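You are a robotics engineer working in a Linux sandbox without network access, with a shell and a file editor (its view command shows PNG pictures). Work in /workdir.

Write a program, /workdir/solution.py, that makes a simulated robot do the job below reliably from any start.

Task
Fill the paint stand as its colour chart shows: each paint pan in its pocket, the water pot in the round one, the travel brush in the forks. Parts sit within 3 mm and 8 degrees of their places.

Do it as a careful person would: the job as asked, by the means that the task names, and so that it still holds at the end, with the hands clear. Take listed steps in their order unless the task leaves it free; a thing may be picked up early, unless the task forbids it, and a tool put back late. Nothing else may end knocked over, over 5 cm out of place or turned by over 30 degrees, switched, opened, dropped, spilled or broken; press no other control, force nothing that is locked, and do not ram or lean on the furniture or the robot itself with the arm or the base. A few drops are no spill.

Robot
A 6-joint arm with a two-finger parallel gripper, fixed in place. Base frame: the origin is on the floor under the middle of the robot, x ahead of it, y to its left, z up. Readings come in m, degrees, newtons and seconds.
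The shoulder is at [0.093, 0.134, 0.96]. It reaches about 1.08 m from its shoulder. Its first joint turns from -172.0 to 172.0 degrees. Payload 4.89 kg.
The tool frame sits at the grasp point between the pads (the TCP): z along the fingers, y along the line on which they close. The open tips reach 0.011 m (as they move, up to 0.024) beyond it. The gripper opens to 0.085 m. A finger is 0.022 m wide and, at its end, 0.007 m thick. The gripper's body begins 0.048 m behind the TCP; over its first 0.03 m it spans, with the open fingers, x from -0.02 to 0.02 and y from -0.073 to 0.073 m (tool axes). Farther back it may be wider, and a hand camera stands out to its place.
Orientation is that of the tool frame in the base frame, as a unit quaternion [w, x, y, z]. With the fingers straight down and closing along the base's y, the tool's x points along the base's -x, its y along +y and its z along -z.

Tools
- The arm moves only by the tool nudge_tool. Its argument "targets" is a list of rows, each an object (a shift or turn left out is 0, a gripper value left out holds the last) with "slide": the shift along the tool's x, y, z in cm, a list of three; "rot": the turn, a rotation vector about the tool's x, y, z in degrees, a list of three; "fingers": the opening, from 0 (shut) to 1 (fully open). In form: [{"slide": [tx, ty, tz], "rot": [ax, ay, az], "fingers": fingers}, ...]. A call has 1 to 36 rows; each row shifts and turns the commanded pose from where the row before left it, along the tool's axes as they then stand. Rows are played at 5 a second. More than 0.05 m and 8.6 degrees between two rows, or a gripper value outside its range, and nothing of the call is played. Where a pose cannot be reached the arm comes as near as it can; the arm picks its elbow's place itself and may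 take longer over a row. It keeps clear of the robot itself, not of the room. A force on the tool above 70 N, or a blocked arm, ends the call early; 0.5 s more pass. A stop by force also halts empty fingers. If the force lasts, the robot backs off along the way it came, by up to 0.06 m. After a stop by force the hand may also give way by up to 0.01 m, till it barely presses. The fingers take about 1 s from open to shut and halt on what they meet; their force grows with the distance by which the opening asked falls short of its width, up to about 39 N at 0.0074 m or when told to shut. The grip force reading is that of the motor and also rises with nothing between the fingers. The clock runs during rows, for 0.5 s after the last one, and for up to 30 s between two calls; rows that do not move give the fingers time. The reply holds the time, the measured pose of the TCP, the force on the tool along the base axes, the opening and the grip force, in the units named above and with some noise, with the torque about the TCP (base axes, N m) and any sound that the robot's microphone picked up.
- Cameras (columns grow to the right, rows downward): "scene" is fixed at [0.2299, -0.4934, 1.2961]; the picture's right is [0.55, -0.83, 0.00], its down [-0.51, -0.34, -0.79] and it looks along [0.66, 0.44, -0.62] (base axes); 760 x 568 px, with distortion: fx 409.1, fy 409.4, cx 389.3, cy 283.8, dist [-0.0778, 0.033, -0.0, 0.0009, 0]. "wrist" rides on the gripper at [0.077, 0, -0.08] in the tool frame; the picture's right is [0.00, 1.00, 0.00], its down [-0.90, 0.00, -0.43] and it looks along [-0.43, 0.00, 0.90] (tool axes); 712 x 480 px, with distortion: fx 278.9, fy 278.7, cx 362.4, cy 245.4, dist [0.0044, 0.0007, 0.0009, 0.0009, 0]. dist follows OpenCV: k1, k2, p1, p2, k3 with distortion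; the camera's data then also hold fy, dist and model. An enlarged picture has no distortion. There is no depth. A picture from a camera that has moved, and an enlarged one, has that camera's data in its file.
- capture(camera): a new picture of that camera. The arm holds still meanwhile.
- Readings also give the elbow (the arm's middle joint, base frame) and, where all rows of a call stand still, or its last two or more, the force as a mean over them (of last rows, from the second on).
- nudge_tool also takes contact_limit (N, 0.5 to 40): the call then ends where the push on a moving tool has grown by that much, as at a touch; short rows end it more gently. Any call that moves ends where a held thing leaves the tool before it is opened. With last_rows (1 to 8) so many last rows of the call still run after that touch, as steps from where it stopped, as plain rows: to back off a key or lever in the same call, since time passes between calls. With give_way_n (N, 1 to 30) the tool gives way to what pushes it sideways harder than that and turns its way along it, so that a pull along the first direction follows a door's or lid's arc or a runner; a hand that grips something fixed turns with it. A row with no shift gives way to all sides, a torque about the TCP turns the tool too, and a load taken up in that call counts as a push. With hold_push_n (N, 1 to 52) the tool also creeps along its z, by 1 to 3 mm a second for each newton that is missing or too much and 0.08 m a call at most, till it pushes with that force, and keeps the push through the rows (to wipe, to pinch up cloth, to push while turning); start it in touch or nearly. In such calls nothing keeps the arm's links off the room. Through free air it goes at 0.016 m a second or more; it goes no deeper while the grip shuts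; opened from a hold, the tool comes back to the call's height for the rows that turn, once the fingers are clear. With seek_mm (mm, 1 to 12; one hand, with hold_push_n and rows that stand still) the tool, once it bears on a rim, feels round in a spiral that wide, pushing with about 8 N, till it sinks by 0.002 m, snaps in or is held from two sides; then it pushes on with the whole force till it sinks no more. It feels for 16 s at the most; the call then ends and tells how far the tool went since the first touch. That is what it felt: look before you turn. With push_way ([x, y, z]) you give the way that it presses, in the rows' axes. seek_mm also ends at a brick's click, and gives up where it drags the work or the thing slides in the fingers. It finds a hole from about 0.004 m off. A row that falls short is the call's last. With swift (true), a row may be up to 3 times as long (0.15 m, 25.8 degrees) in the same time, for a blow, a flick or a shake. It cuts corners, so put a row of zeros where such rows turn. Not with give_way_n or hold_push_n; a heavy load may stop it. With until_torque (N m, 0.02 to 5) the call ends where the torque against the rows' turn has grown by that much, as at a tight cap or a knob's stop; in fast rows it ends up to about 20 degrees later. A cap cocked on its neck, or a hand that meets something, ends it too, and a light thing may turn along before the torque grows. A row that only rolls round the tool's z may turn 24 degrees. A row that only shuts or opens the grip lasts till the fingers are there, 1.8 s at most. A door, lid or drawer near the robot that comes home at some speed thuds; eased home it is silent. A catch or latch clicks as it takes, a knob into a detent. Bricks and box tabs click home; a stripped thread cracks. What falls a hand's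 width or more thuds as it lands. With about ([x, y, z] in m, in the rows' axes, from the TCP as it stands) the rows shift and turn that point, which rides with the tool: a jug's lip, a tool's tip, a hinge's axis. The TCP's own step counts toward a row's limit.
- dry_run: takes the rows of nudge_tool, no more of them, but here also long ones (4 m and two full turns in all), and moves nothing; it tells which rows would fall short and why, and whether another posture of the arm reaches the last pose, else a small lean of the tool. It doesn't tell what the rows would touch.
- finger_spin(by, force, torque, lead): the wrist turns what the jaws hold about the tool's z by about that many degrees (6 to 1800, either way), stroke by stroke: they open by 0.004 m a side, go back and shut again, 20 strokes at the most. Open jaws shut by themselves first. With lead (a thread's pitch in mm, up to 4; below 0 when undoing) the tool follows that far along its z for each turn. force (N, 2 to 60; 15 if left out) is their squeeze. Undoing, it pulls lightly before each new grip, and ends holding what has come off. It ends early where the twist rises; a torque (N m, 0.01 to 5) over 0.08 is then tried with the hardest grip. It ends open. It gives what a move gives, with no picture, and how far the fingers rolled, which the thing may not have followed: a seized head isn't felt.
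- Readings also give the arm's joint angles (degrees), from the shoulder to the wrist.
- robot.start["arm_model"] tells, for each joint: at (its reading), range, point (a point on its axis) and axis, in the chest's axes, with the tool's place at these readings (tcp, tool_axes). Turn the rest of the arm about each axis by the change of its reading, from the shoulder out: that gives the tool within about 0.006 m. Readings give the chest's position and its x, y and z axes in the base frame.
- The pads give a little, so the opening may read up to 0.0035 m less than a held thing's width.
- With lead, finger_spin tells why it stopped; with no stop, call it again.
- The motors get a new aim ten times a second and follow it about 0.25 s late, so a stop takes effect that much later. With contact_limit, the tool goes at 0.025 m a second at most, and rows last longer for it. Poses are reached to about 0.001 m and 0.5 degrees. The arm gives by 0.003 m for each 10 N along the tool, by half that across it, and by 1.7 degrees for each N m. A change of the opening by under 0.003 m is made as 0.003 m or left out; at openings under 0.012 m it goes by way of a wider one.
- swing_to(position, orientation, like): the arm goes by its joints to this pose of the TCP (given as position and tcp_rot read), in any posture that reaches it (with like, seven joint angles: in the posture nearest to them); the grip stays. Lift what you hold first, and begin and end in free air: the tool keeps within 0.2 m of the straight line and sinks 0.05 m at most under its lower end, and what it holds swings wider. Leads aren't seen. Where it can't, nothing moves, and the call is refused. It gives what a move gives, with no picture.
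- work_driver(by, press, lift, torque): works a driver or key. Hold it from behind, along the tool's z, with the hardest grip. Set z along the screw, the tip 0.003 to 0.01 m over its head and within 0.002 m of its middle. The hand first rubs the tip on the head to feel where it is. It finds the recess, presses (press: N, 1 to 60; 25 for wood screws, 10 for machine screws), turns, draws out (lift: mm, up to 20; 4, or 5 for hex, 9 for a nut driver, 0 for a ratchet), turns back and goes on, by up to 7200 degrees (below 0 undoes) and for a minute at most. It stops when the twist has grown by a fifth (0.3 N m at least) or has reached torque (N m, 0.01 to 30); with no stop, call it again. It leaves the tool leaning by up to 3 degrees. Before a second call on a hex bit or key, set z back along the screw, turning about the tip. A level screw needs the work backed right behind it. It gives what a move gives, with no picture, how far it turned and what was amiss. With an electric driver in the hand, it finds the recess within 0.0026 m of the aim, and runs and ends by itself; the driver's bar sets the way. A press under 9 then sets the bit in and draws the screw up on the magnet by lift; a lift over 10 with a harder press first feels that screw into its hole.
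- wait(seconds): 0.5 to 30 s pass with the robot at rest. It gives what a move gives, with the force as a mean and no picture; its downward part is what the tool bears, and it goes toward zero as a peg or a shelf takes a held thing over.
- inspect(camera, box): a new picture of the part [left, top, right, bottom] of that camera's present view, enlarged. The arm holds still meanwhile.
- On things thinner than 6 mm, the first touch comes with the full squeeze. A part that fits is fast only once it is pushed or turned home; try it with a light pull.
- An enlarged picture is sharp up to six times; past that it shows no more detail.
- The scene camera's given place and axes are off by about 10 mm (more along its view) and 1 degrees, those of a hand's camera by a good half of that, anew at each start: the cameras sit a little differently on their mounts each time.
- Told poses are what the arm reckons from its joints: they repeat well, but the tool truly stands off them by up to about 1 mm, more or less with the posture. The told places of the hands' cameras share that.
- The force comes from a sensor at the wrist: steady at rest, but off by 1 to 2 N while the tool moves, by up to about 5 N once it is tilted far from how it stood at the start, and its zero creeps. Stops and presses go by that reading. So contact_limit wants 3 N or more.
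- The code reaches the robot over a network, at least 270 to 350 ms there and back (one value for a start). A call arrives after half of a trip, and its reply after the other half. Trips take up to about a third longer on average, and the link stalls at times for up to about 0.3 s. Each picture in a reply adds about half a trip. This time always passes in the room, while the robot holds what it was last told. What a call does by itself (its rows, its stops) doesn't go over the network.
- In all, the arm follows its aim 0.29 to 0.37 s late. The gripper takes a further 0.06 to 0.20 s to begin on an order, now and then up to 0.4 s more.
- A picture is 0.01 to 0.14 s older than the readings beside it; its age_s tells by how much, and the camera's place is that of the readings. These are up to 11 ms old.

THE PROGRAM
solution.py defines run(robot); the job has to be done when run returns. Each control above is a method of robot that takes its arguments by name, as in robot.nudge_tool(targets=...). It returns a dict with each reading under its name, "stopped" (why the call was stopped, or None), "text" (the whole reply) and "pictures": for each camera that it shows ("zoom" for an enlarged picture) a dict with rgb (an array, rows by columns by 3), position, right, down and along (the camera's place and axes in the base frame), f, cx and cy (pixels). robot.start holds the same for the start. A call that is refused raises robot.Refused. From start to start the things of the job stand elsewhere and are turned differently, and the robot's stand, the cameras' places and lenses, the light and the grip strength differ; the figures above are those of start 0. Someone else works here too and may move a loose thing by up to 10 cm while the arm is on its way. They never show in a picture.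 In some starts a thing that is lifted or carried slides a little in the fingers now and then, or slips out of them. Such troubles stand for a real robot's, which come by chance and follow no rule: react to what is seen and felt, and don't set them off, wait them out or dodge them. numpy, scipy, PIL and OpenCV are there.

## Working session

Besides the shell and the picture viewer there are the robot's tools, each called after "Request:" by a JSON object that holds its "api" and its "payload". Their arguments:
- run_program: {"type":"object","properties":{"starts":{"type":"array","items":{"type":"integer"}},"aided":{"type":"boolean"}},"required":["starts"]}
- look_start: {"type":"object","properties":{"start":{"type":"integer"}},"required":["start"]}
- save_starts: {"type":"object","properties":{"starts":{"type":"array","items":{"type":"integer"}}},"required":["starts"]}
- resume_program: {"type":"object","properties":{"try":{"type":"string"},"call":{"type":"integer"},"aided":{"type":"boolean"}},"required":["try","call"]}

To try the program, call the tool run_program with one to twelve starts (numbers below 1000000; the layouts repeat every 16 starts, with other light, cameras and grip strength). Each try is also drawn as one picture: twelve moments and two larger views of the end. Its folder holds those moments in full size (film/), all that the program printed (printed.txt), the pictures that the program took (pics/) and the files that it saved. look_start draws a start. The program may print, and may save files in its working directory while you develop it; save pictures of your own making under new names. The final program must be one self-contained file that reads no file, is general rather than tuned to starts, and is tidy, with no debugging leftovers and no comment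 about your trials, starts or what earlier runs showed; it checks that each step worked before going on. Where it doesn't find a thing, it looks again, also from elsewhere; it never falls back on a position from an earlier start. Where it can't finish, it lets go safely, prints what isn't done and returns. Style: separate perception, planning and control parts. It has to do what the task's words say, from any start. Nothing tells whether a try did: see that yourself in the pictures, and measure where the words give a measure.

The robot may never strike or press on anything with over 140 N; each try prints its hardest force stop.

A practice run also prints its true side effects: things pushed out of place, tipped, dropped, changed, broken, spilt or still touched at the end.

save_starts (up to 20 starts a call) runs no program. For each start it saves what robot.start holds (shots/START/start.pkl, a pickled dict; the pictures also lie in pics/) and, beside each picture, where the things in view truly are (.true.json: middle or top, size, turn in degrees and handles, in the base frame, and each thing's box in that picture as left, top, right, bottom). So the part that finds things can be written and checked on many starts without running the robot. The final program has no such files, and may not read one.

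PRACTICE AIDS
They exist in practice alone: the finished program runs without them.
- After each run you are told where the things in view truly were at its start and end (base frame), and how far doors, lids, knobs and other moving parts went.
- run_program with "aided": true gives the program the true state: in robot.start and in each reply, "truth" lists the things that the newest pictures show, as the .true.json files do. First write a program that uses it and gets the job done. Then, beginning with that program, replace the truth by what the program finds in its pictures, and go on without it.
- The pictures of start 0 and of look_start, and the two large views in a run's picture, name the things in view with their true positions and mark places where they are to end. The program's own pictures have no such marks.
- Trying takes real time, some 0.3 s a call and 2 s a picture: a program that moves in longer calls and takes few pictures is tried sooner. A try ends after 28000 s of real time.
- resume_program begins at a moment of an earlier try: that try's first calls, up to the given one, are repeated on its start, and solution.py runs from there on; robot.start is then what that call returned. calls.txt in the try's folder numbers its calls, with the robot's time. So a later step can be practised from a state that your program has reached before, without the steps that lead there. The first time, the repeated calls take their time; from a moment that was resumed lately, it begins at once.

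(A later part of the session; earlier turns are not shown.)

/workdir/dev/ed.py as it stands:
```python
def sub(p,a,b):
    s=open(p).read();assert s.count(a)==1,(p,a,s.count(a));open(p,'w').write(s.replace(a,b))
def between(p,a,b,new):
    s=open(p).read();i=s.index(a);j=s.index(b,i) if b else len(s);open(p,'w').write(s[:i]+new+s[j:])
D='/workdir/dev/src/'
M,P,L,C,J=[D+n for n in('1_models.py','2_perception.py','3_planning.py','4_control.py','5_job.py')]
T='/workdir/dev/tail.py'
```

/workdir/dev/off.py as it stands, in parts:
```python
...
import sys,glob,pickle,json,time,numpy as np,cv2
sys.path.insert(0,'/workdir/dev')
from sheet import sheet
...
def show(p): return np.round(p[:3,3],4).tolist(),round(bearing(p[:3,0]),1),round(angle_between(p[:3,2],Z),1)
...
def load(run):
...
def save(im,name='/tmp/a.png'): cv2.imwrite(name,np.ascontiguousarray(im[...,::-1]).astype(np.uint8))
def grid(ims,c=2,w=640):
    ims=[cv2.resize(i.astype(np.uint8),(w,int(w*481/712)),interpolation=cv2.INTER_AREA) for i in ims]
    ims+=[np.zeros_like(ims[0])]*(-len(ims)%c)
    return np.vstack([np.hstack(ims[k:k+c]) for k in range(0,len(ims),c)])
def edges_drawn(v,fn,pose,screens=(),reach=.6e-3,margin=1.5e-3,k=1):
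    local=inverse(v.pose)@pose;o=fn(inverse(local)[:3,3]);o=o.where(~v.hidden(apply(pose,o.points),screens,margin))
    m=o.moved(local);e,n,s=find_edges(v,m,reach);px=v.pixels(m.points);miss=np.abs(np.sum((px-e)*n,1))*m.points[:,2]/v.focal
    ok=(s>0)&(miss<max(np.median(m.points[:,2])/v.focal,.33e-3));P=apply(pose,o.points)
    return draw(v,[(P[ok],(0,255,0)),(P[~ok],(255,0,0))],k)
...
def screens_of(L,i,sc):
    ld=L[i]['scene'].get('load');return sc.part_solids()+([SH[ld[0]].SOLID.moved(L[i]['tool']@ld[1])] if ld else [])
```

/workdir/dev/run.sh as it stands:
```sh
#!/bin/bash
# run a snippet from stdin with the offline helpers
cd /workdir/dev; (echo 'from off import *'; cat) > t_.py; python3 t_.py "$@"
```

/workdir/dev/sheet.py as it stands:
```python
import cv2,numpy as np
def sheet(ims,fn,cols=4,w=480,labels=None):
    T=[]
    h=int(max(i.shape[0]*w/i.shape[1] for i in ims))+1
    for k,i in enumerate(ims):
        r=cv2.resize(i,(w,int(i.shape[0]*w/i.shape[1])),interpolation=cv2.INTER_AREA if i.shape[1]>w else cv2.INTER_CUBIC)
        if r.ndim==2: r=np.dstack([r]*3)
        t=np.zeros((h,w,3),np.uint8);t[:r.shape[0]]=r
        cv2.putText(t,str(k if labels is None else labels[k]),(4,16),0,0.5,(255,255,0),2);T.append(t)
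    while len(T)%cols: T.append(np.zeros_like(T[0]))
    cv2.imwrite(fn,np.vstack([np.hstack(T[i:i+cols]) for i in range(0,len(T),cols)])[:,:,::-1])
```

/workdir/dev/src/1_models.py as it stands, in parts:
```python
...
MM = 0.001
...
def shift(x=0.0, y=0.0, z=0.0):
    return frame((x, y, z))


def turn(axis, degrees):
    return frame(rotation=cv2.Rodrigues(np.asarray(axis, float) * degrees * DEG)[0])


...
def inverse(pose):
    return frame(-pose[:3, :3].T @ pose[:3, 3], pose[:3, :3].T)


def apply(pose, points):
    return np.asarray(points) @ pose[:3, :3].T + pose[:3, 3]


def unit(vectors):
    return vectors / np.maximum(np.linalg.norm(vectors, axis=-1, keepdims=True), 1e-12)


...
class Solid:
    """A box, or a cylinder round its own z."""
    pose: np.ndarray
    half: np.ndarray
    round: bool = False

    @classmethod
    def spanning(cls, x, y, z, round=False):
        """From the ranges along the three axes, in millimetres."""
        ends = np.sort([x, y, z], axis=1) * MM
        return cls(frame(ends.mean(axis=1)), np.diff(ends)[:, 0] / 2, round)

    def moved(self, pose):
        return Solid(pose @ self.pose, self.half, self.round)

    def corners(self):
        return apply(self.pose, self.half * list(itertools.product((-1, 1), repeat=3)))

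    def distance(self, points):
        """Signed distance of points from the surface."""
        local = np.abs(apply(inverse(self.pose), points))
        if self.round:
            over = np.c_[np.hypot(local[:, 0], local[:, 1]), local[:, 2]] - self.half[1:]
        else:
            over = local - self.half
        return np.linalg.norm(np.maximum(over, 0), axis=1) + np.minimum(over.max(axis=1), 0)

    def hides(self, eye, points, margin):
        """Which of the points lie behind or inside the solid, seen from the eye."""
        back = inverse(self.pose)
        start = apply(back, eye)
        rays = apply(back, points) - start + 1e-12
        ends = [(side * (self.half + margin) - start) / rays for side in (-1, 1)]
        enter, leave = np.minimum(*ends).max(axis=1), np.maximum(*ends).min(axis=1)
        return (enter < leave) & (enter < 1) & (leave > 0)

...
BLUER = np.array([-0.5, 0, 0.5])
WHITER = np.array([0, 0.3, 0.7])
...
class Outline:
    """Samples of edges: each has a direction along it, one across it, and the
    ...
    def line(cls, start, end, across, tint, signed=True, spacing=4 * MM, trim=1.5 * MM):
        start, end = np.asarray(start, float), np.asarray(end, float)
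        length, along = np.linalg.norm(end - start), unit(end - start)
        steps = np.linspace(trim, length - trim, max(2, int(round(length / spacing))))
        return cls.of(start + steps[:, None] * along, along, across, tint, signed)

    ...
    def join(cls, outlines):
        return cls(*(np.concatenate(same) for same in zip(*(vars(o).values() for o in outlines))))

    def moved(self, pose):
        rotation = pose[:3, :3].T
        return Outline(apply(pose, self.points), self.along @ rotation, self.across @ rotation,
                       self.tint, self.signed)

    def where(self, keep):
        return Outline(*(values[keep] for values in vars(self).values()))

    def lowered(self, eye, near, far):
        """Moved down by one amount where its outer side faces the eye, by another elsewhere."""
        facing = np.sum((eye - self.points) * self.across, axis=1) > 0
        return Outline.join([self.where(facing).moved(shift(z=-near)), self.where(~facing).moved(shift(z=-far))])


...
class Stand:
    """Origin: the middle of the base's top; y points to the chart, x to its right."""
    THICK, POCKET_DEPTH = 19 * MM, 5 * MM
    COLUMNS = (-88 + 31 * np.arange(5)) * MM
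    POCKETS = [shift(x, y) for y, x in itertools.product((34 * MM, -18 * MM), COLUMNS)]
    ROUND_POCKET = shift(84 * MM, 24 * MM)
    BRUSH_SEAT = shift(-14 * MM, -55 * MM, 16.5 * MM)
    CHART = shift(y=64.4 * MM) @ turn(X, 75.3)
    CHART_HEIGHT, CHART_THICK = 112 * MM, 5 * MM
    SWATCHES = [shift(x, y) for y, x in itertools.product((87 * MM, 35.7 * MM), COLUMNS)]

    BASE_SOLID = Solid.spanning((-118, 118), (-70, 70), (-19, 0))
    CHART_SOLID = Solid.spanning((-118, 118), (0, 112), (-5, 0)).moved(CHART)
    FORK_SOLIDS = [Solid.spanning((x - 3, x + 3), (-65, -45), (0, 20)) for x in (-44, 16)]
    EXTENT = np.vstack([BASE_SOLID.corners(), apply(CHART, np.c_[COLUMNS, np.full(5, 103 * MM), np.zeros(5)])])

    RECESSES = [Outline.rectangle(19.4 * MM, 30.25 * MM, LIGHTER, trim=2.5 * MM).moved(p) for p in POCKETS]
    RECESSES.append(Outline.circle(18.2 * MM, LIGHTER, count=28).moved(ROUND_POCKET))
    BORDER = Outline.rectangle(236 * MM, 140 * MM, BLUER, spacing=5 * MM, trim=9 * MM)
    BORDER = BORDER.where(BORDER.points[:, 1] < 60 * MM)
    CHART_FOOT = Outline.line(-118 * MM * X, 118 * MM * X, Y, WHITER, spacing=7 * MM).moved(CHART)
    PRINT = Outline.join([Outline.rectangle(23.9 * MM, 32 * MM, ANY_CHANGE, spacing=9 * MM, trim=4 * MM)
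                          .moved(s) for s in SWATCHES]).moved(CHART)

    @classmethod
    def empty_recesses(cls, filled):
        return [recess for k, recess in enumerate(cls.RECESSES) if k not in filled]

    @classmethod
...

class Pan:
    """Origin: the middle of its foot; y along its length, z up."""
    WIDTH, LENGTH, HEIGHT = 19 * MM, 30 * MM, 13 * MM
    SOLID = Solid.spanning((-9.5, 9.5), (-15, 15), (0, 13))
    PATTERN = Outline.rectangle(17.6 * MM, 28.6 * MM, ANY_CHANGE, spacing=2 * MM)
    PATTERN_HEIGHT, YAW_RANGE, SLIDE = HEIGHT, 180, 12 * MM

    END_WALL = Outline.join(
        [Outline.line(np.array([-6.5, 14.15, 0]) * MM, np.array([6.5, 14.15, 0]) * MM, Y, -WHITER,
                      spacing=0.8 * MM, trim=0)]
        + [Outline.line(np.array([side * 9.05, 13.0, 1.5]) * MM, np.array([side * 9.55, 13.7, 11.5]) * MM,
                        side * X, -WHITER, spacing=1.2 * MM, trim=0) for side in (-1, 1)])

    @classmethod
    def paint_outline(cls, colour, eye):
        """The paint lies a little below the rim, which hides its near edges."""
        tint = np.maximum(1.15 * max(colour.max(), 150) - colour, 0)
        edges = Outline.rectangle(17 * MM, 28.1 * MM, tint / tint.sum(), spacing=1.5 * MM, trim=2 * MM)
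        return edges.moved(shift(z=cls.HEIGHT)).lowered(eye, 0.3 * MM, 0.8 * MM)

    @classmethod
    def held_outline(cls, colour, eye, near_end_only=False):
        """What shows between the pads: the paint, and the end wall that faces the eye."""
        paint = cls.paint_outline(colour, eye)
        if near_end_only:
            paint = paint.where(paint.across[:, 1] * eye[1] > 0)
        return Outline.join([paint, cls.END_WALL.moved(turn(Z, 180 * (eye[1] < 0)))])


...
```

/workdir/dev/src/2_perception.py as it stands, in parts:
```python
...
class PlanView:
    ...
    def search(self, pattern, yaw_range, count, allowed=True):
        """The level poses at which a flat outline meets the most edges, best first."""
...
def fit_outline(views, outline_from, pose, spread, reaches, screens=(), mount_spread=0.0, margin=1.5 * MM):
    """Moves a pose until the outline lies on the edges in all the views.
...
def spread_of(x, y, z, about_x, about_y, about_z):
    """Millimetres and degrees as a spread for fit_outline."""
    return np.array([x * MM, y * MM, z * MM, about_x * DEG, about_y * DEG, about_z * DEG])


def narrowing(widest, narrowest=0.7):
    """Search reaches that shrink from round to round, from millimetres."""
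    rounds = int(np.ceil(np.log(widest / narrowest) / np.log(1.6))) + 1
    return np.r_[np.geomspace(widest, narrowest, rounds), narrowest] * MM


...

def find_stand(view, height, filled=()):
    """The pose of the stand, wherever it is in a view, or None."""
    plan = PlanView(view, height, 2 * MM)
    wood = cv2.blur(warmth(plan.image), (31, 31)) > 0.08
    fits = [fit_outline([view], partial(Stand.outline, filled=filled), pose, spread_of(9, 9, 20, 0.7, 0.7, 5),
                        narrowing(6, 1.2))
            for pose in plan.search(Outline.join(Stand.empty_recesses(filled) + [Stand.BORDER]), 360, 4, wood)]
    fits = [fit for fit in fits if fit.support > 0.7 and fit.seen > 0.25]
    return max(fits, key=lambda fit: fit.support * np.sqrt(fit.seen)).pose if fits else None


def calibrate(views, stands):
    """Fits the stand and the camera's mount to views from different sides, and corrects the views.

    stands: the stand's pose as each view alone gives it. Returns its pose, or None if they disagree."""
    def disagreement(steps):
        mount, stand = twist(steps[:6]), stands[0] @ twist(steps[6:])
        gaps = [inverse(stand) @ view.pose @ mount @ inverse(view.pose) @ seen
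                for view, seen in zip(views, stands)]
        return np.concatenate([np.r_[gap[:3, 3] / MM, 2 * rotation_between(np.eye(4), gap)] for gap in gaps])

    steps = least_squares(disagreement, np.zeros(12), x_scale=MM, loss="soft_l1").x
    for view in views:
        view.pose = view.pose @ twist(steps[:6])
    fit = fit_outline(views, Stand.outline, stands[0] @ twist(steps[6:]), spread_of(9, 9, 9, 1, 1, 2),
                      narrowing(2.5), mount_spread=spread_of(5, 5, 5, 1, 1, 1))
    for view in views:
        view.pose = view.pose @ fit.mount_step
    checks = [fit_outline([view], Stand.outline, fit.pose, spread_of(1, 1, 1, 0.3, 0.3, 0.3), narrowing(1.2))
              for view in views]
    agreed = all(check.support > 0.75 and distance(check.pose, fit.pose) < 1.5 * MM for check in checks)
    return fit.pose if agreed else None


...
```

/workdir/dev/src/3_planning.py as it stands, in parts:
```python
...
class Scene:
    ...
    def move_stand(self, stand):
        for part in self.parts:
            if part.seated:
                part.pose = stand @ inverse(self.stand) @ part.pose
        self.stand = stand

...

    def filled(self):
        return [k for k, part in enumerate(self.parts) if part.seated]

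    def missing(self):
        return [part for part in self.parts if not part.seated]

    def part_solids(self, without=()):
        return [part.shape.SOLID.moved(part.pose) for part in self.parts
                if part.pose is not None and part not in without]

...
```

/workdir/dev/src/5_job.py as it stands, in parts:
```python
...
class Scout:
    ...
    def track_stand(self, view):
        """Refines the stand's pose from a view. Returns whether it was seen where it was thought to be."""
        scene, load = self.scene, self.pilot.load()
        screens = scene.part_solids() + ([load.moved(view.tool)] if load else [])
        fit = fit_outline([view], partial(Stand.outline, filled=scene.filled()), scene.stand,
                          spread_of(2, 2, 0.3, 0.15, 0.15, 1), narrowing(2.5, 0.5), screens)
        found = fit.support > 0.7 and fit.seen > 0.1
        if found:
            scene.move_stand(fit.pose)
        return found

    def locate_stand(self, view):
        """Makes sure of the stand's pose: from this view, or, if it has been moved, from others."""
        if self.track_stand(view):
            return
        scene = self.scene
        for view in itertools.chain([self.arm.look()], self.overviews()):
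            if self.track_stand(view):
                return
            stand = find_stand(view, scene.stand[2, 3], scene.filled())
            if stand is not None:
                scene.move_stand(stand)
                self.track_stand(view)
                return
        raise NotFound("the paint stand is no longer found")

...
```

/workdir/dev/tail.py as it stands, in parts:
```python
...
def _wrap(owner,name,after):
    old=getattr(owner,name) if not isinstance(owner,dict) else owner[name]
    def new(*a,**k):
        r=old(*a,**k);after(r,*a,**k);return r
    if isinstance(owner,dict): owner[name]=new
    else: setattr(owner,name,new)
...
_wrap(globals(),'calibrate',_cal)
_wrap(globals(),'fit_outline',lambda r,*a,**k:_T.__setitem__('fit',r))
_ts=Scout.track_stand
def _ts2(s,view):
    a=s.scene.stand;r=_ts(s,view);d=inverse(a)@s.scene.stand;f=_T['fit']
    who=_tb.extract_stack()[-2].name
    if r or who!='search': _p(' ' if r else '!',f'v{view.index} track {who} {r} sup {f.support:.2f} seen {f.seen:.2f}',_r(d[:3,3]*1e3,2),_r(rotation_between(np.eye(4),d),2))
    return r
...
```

View /tmp/a.png

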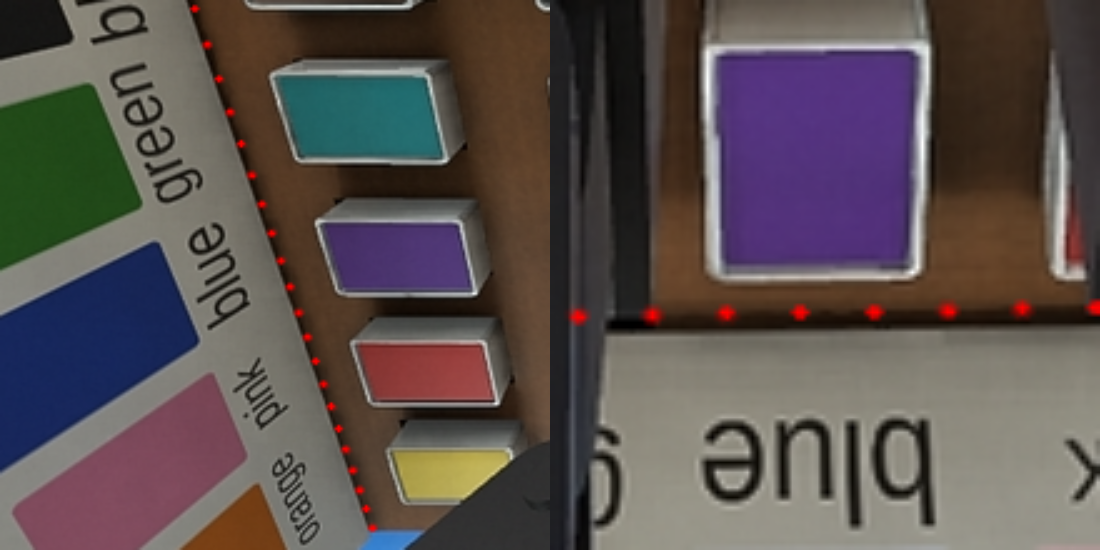

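```bash
cd /workdir/dev; cat > /tmp/e.py <<'E'
import sys; sys.path.insert(0,'/workdir/dev')
from ed import *
sub(M,'CHART = shift(y=64.4 * MM) @ turn(X, 75.3)','CHART = shift(y=63.85 * MM) @ turn(X, 75.2)')
sub(M,'(87 * MM, 35.7 * MM)','(87.1 * MM, 35.8 * MM)')
sub(M,'CHART_FOOT = Outline.line(-118 * MM * X, 118 * MM * X, Y, WHITER, spacing=7 * MM).moved(CHART)','CHART_FOOT = Outline.line(-118 * MM * X, 118 * MM * X, Y, WHITER, spacing=7 * MM).moved(CHART @ shift(y=2 * MM))')
between(M,'''    @classmethod
    def empty_recesses''','class Pan:','''    @classmethod
    def empty_recesses(cls, contents):
        return [recess for k, recess in enumerate(cls.RECESSES) if k not in [seat for seat, _, _ in contents]]

    @classmethod
    def outline(cls, eye, contents=()):
        """contents: the number of the seat, the shape and the pose of each part that sits in the stand."""
        edges = Outline.join(cls.empty_recesses(contents) + [cls.BORDER.lowered(eye, cls.THICK, 0)])
        if unit(apply(inverse(cls.CHART), eye))[2] > 0.2:
            edges = Outline.join([edges, cls.CHART_FOOT, cls.PRINT])
        for _, shape, pose in contents:
            edges = edges.where(~shape.SOLID.moved(pose).hides(eye, edges.points, 1.5 * MM))
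        paints = [Pan.paint_outline(np.zeros(3), apply(inverse(pose), eye), spacing=4 * MM).moved(pose)
                  for _, shape, pose in contents if shape is Pan]
        edges = Outline.join([edges] + paints)
        tall = [shape.SOLID.moved(pose) for _, shape, pose in contents if shape is not Pan]
        for solid in tall + cls.FORK_SOLIDS + [cls.CHART_SOLID.moved(cls.CHART @ shift(z=-2 * MM) @ inverse(cls.CHART))]:
            edges = edges.where(~solid.hides(eye, edges.points, 1.5 * MM))
        return edges


''')
sub(M,'def paint_outline(cls, colour, eye):','def paint_outline(cls, colour, eye, spacing=1.5 * MM):')
sub(M,'tint / tint.sum(), spacing=1.5 * MM, trim','tint / tint.sum(), spacing=spacing, trim')
sub(M,'''    FORK_SOLIDS =''','''    CHART_BACK = Solid.spanning((-118, 118), (0, 112), (-5, -2)).moved(CHART)
    FORK_SOLIDS =''')
sub(M,'[cls.CHART_SOLID.moved(cls.CHART @ shift(z=-2 * MM) @ inverse(cls.CHART))]','[cls.CHART_BACK]')
sub(P,'def find_stand(view, height, filled=()):','def find_stand(view, height, contents=()):')
between(P,'    fits = [fit_outline([view], partial(Stand.outline, filled','    fits = [fit for','''    pattern = Outline.join(Stand.empty_recesses(contents) + [Stand.BORDER])
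    fits = [fit_outline([view], partial(Stand.outline, contents=contents), pose, spread_of(9, 9, 20, 0.7, 0.7, 5),
                        narrowing(6, 1.2)) for pose in plan.search(pattern, 360, 6, wood)]
''')
between(L,'    def filled(self):','    def missing','''    def contents(self):
        return [(k, part.shape, inverse(self.stand) @ part.pose) for k, part in enumerate(self.parts) if part.seated]

''')
sub(J,'screens = scene.part_solids() + (','screens = [part.shape.SOLID.moved(part.pose) for part in scene.missing() if part.pose is not None]\n        screens += (')
sub(J,'screens += ([load.moved(view.tool)] if load else [])','screens += [load.moved(view.tool)] if load else []')
sub(J,'filled=scene.filled()','contents=scene.contents()')
sub(J,'scene.filled())','scene.contents())')
sub('/workdir/dev/off.py','return sc.part_solids()+','return sc.part_solids([p for p in sc.parts if p.seated])+')
E
python3 /tmp/e.py; ./run.sh <<'E'
for r,idx in (('011_start10',(53,69,71,75,79,94,109,119,123,138,148,150)),('011_start4',(63,65))):
  L,view,scene=load(r)
  for i in idx:
    v=view(i);sc=scene(i if i<149 else 148);scr=screens_of(L,i,sc);fn=partial(Stand.outline,contents=sc.contents());t=time.time()
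    f=fit_outline([v],fn,sc.stand,spread_of(2,2,.3,.15,.15,1),narrowing(2.5,.5),scr)
    print(i,round(f.support,2),round(f.seen,2),*show(f.pose),round(time.time()-t,2))
L,view,scene=load('011_start10')
for i in (149,151,152):
    sc=scene(148);p=find_stand(view(i),.769,sc.contents());print(i,p is not None and show(p))
E
for s in 2 4 10 12; do echo == $s; awk '/the water pot/{f=1} /travel brush/{f=0} f' ../runs/011_start$s/log.txt | grep 'left\|in hand\|track' | head -22 | cut -c1-110 | grep -v False\ sup; done | head -60
```

```text
53 0.68 0.35 [0.8798, -0.0329, 0.7696] -178.7 0.1 0.04
69 0.64 0.33 [0.8802, -0.0326, 0.7692] -178.8 0.2 0.05
71 0.55 0.4 [0.88, -0.0326, 0.7694] -178.9 0.3 0.05
75 0.66 0.42 [0.8802, -0.0322, 0.7695] -178.8 0.1 0.04
79 0.67 0.4 [0.8799, -0.0322, 0.7698] -178.8 0.1 0.05
94 0.67 0.4 [0.8803, -0.0324, 0.7697] -178.8 0.2 0.05
109 0.65 0.42 [0.8803, -0.0322, 0.7694] -178.8 0.1 0.05
119 0.88 0.55 [0.88, -0.0321, 0.7697] -178.8 0.2 0.05
123 0.89 0.54 [0.8798, -0.032, 0.7697] -178.8 0.2 0.05
138 0.88 0.57 [0.8799, -0.0322, 0.7697] -178.8 0.2 0.05
148 0.64 1.0 [0.9575, -0.0339, 0.7702] -178.1 0.6 0.05
150 0.94 1.0 [0.9574, -0.0309, 0.7704] -178.0 0.6 0.05
63 0.72 0.45 [0.9334, -0.0615, 0.7682] 94.1 0.1 0.05
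65 0.65 0.52 [0.9336, -0.0612, 0.7683] 94.1 0.1 0.05
149 ([0.9573, -0.031, 0.7691], np.float64(-178.1), np.float64(0.0))
151 False
152 ([0.9571, -0.0314, 0.7696], np.float64(-178.1), np.float64(0.2))
== 2
[226]   v70 track locate_stand True sup 0.81 seen 0.35 [-0.07, -0.38, 0.91] [-0.09, 0.11, 0.04]
[228]   v71 in hand [-0.47, 0.57, 0.67] [-0.1, -0.5, -0.0]
[229]   v72 track locate_stand True sup 0.78 seen 0.33 [0.55, -0.28, 0.14] [0.13, -0.07, 0.01]
[231]   left 2.55 guard 4 [-0.6, 1.3, -1.0] True
[232]   left -0.35 guard 7 [0.3, 3.2, 0.6] False
[235]   v73 track place True sup 0.87 seen 0.20 [-0.52, 0.51, 1.18] [0.09, -0.17, -0.31]
== 4
[218]   v67 track locate_stand True sup 0.95 seen 0.35 [-0.13, -0.05, -0.04] [-0.04, 0.06, 0.02]
[220]   v68 in hand [-0.23, 0.34, 0.18] [0.0, -0.6, 0.0]
[221]   v69 track locate_stand True sup 0.98 seen 0.29 [0.14, -0.12, -0.22] [-0.02, 0.02, 0.0]
[223]   left 2.88 guard 4 [-0.2, -0.8, -0.5] True
[224]   left 2.98 guard 7 [-0.5, -0.5, -0.6] True
[227]   v70 in hand [-0.03, 0.01, 0.02] [0.0, -0.0, 0.0]
[228]   v71 track locate_stand True sup 0.99 seen 0.28 [-0.16, -0.03, -0.03] [-0.03, 0.03, -0.0]
[230]   left 2.75 guard 4 [-0.4, -1.1, -0.9] True
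[231]   left 0.05 guard 7 [-2.2, -1.8, 1.9] False
[234]   v72 track place True sup 0.86 seen 0.22 [0.04, 0.02, 0.1] [-0.01, 0.06, -0.03]
== 10
[224]   v73 track locate_stand True sup 0.75 seen 0.35 [-1.35, 1.84, -0.24] [0.1, -0.21, -0.0]
[226]   v74 in hand [-1.12, 0.24, 0.11] [0.1, -0.3, 0.0]
[230]   v77 track locate_stand True sup 0.82 seen 0.42 [1.23, -1.75, 0.04] [0.0, -0.01, 0.06]
[234]   v78 in hand [-0.04, -0.0, 0.01] [0.0, -0.0, 0.0]
[238]   v81 track locate_stand True sup 0.82 seen 0.41 [0.39, -0.14, 0.04] [0.01, -0.02, 0.03]
[242]   v82 in hand [0.0, 0.0, 0.0] [0.0, 0.0, 0.0]
[243]   v83 track locate_stand True sup 0.71 seen 0.30 [-1.84, -0.09, 0.02] [-0.04, -0.07, -0.05]
[245]   v84 in hand [0.0, -0.0, -0.0] [-0.0, -0.0, -0.0]
[246]   v85 track locate_stand True sup 0.73 seen 0.29 [0.2, 0.04, 0.13] [-0.01, 0.03, 0.0]
[248]   left 3.25 guard 4 [-0.8, -0.1, -0.4] True
[249]   left 3.25 guard 7 [-0.4, -0.3, -0.7] True
[252]   v86 in hand [-0.0, 0.0, -0.0] [0.0, 0.0, 0.0]
[254]   v88 track locate_stand True sup 0.71 seen 0.26 [-0.01, 0.12, -0.23] [0.04, 0.0, -0.01]
[256]   left 3.27 guard 4 [-0.5, -0.4, -0.7] True
[257]   left 2.97 guard 7 [-0.7, -0.5, -0.4] True
[260]   v89 in hand [-0.01, 0.01, -0.01] [-0.0, -0.0, -0.0]
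[261]   v90 track locate_stand True sup 0.71 seen 0.29 [0.15, 0.04, 0.11] [-0.0, 0.05, 0.0]
== 12
[241]   v76 track locate_stand True sup 0.79 seen 0.49 [-0.05, 0.3, 0.04] [-0.14, 0.06, 0.06]
[243]   v77 in hand [0.12, 0.08, -0.03] [0.0, -0.3, 0.0]
[244]   v78 track locate_stand True sup 0.86 seen 0.43 [0.17, -0.34, 0.02] [0.11, -0.03, -0.01]
[246]   left 3.0 guard 4 [-0.4, 0.4, 0.5] True
[247]   left 2.5 guard 7 [-0.2, 0.2, 0.3] True
[250]   v79 in hand [0.29, 0.01, -0.04] [-0.0, 1.1, 0.0]
[251]   v80 track locate_stand True sup 0.85 seen 0.44 [0.03, 0.04, -0.03] [0.08, -0.02, 0.01]
[253]   left 3.11 guard 4 [-0.2, 0.8, -0.1] True
[254]   left 2.61 guard 7 [0.2, 0.7, -0.2] True
[257]   v81 in hand [0.07, 0.03, -0.04] [-0.1, 0.9, 0.0]
[258]   v82 track locate_stand True sup 0.84 seen 0.43 [-0.15, -0.06, 0.12] [0.06, -0.02, -0.01]
[260]   left 3.32 guard 4 [-0.3, 0.6, 0.5] True
[261]   left 2.62 guard 7 [0.1, 0.2, 0.4] True
[264]   v83 in hand [0.23, 0.03, -0.1] [-0.1, 1.6, 0.0]
[265]   v84 track locate_stand True sup 0.86 seen 0.42 [0.12, -0.14, -0.21] [-0.0, -0.0, -0.0]
[267]   left -0.83 guard 4 [-0.5, -0.8, 2.3] False
[270]   v85 track place True sup 0.81 seen 0.27 [0.18, -0.13, -0.06] [-0.0, 0.07, 0.03]
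```

```bash
cd /workdir/dev; ./run.sh <<'E'
L,view,scene=load('011_start10')
ims=[]
for i in (71,79,94,148):
    v=view(i);sc=scene(i);scr=screens_of(L,i,sc);fn=partial(Stand.outline,contents=sc.contents())
    f=fit_outline([v],fn,sc.stand,spread_of(2,2,.3,.15,.15,1),narrowing(2.5,.5),scr)
    ims.append(edges_drawn(v,fn,f.pose,scr))
print([(k,((inverse(sc.parts[k].seat)@p)[:3,3]*1e3).round(1).tolist()) for k,_,p in sc.contents()])
save(grid(ims,2,712))
E
```

```text
[(0, [-0.0, 0.2, 0.0]), (1, [0.5, 0.1, -0.0]), (2, [0.0, -0.4, 0.0]), (3, [-0.3, -0.3, -0.0]), (4, [0.3, 0.0, -0.0]), (5, [-0.3, 0.5, -0.0]), (6, [0.2, -0.3, -0.0]), (7, [0.1, 0.2, -0.0]), (8, [0.3, -0.1, -0.0]), (9, [-0.2, 0.2, -0.0]), (10, [-0.5, 0.3, -0.0]), (11, [-0.5, 0.2, -0.0])]
```

View /tmp/a.png

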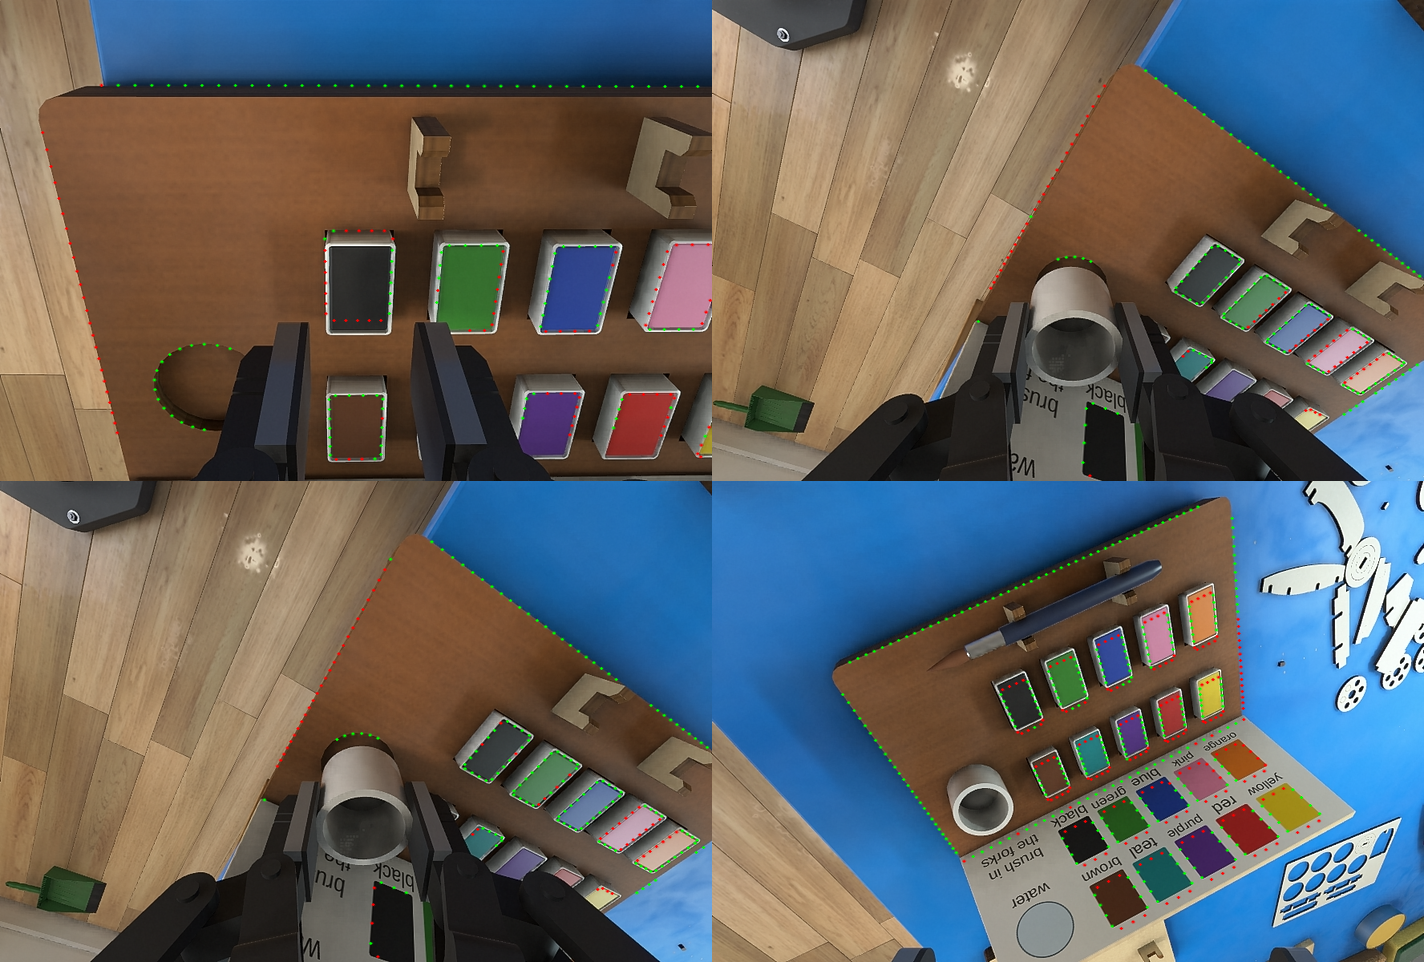

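```bash
cd /workdir/dev; cat > /tmp/e.py <<'E'
import sys; sys.path.insert(0,'/workdir/dev')
from ed import *
sub(M,'140 * MM, BLUER,','140 * MM, WHITER,')
sub(P,'def calibrate(views','''def see_stand(view, near, contents, screens):
    """The pose of the stand if a view shows it within a few millimetres of this one, or None."""
    fits = [fit_outline([view], partial(Stand.outline, contents=contents), near,
                        spread_of(reach, reach, 0.3, 0.15, 0.15, reach / 2), narrowing(reach, 0.8), screens)
            for reach in (2, 5)]
    best = fits[1] if fits[1].support > fits[0].support + 0.05 else fits[0]
    return best.pose if best.support > 0.68 and best.seen > 0.1 else None


def calibrate(views''')
between(J,'        fit = fit_outline([view], partial(Stand.outline','    def locate_stand','''        stand = see_stand(view, scene.stand, scene.contents(), screens)
        if stand is not None:
            scene.move_stand(stand)
        return stand is not None

''')
sub(T,"_wrap(globals(),'fit_outline',lambda r,*a,**k:_T.__setitem__('fit',r))","_wrap(globals(),'fit_outline',lambda r,*a,**k:_T.update(fit0=_T.get('fit'),fit=r))")
sub(T,"f=_T['fit']\n","f=max(_T['fit'],_T['fit0'],key=lambda f:f.support)\n")
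E
python3 /tmp/e.py; ./run.sh <<'E'
for r,idx in (('011_start10',(53,69,71,75,79,94,109,119,123,138,148,150)),('011_start4',(63,65)),('011_start12',(12,13))):
  L,view,scene=load(r)
  for i in idx:
    v=view(i);sc=scene(i if i<149 else 148);scr=screens_of(L,i,sc);fn=partial(Stand.outline,contents=sc.contents());t=time.time()
    fs=[fit_outline([v],fn,sc.stand,spread_of(k,k,.3,.15,.15,k/2),narrowing(k,.8),scr) for k in (2,5)]
    print(i,[(round(float(f.support),2),show(f.pose)[0]) for f in fs])
E
cat > ../solution.py <<'E'
def run(robot):
    print(robot.start['position'],robot.start['force'])
    r=robot.nudge_tool(targets=[{},{}],hold_push_n=8,seek_mm=1.5)
    print(r['text'])
E
```

```text
53 [(0.81, [0.8798, -0.0322, 0.7698]), (0.81, [0.8798, -0.0314, 0.7699])]
69 [(0.8, [0.8801, -0.0321, 0.7699]), (0.8, [0.8801, -0.0321, 0.7699])]
71 [(0.88, [0.8801, -0.0322, 0.7699]), (0.89, [0.8801, -0.0322, 0.7699])]
75 [(0.8, [0.8801, -0.032, 0.7697]), (0.81, [0.8801, -0.032, 0.7697])]
79 [(0.81, [0.8801, -0.032, 0.7699]), (0.81, [0.8801, -0.032, 0.7699])]
94 [(0.82, [0.88, -0.0322, 0.7701]), (0.83, [0.88, -0.0322, 0.7701])]
109 [(0.81, [0.88, -0.032, 0.7697]), (0.82, [0.88, -0.032, 0.7697])]
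119 [(0.89, [0.8799, -0.0317, 0.77]), (0.89, [0.8799, -0.0317, 0.77])]
123 [(0.92, [0.8797, -0.0318, 0.7699]), (0.92, [0.8797, -0.0318, 0.77])]
138 [(0.88, [0.8798, -0.0319, 0.77]), (0.88, [0.8798, -0.0319, 0.77])]
148 [(0.64, [0.9574, -0.0328, 0.7705]), (0.79, [0.9574, -0.0305, 0.7701])]
150 [(0.61, [0.9576, -0.0342, 0.7702]), (0.91, [0.9572, -0.0309, 0.7706])]
63 [(0.79, [0.9334, -0.0615, 0.7682]), (0.79, [0.9334, -0.0615, 0.7682])]
65 [(0.76, [0.9336, -0.0613, 0.7683]), (0.76, [0.9336, -0.0613, 0.7683])]
12 [(0.28, [0.9185, -0.111, 0.7687]), (0.28, [0.9179, -0.1108, 0.7688])]
13 [(0.3, [0.92, -0.1117, 0.7686]), (0.29, [0.9201, -0.1118, 0.7687])]
```

Request:
{"api": "resume_program", "payload": {"try": "011_start12", "call": 246, "aided": true}}

```text
start 12: the program ran to its end; ended at 708 s after 1 calls; force stops 0; side effects: palette pot is still touched; picture: runs/012_start12/film.png
truly, at the start (base frame, m): paint stand middle [0.907, -0.102, 0.813], turned 65.0 degrees; yellow paint pan middle [0.92, 0.197, 0.772], turned -82.0 degrees; orange paint pan middle [0.868, -0.399, 0.772], turned -10.0 degrees; red paint pan middle [0.821, 0.117, 0.772], turned 129.0 degrees; pink paint pan middle [0.814, -0.293, 0.772], turned -100.0 degrees; purple paint pan middle [0.92, 0.145, 0.772], turned -105.0 degrees; blue paint pan middle [0.824, 0.195, 0.772], turned -20.0 degrees; teal paint pan middle [0.874, -0.291, 0.772], turned -75.0 degrees; green paint pan middle [0.918, 0.091, 0.772], turned -65.0 degrees; brown paint pan middle [0.87, -0.347, 0.772], turned -95.0 degrees; black paint pan middle [0.87, 0.153, 0.772], turned 153.0 degrees; water pot middle [0.812, -0.389, 0.782], turned -90.0 degrees; travel brush middle [0.928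, -0.346, 0.782], turned -90.0 degrees; pan board middle [0.87, 0.145, 0.758], turned -90.0 degrees
truly, at the end (base frame, m): paint stand middle [0.867, -0.085, 0.813], turned 55.0 degrees; yellow paint pan middle [0.8, -0.145, 0.77], turned 55.0 degrees; orange paint pan middle [0.842, -0.175, 0.77], turned 54.0 degrees; red paint pan middle [0.818, -0.12, 0.77], turned -124.0 degrees; pink paint pan middle [0.86, -0.15, 0.77], turned 55.0 degrees; purple paint pan middle [0.983, 0.05, 0.757], turned 123.0 degrees; blue paint pan middle [0.877, -0.125, 0.77], turned 55.0 degrees; teal paint pan middle [0.853, -0.07, 0.77], turned 55.0 degrees; green paint pan middle [0.896, -0.1, 0.77], turned -125.0 degrees; brown paint pan middle [0.871, -0.044, 0.77], turned 55.0 degrees; black paint pan middle [0.914, -0.073, 0.77], turned -125.0 degrees; water pot middle [0.907, -0.01, 0.78], turned -57.0 degrees; travel brush middle [0.928, -0.346, 0.782], turned -90.0 degrees; pan board middle [0.87, 0.145, 0.758], turned -90.0 degrees; front bumper middle [1.093, -0.073, 0.751], turned -12.0 degrees; rear bumper middle [1.117, -0.04, 0.751], turned -49.0 degrees
[0.9073, -0.0106, 0.8052] [-0.4, 0.4, 0.5]
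time: 707.9
position: [0.9063, -0.0098, 0.801]
tcp_rot: [0.003, 0.929, -0.371, 0.006]
force: [2.8, -1.2, 7.2]
mean force: [-0.91, 0.09, 7.57]
torque: [-0.02, 0.06, -0.01]
gripper_width: 0.0348
finger_force: 21.8
joint angles: [-9.6, 59.3, 0.0, 50.8, 110.7, 90.6, -146.1]
elbow: [0.4222, -0.0541, 1.1771]
joints allow a turn about the tool's z of: [320.0, -30.0]
the tool went since the first touch: [-0.0011, 0.0005, -0.0039]
chest position: [-0.0004, -0.0, 0.96]
chest axes: [[1.0, 0.0, 0.0002], [0.0, 1.0, 0.0], [-0.0002, 0.0, 1.0]]
```

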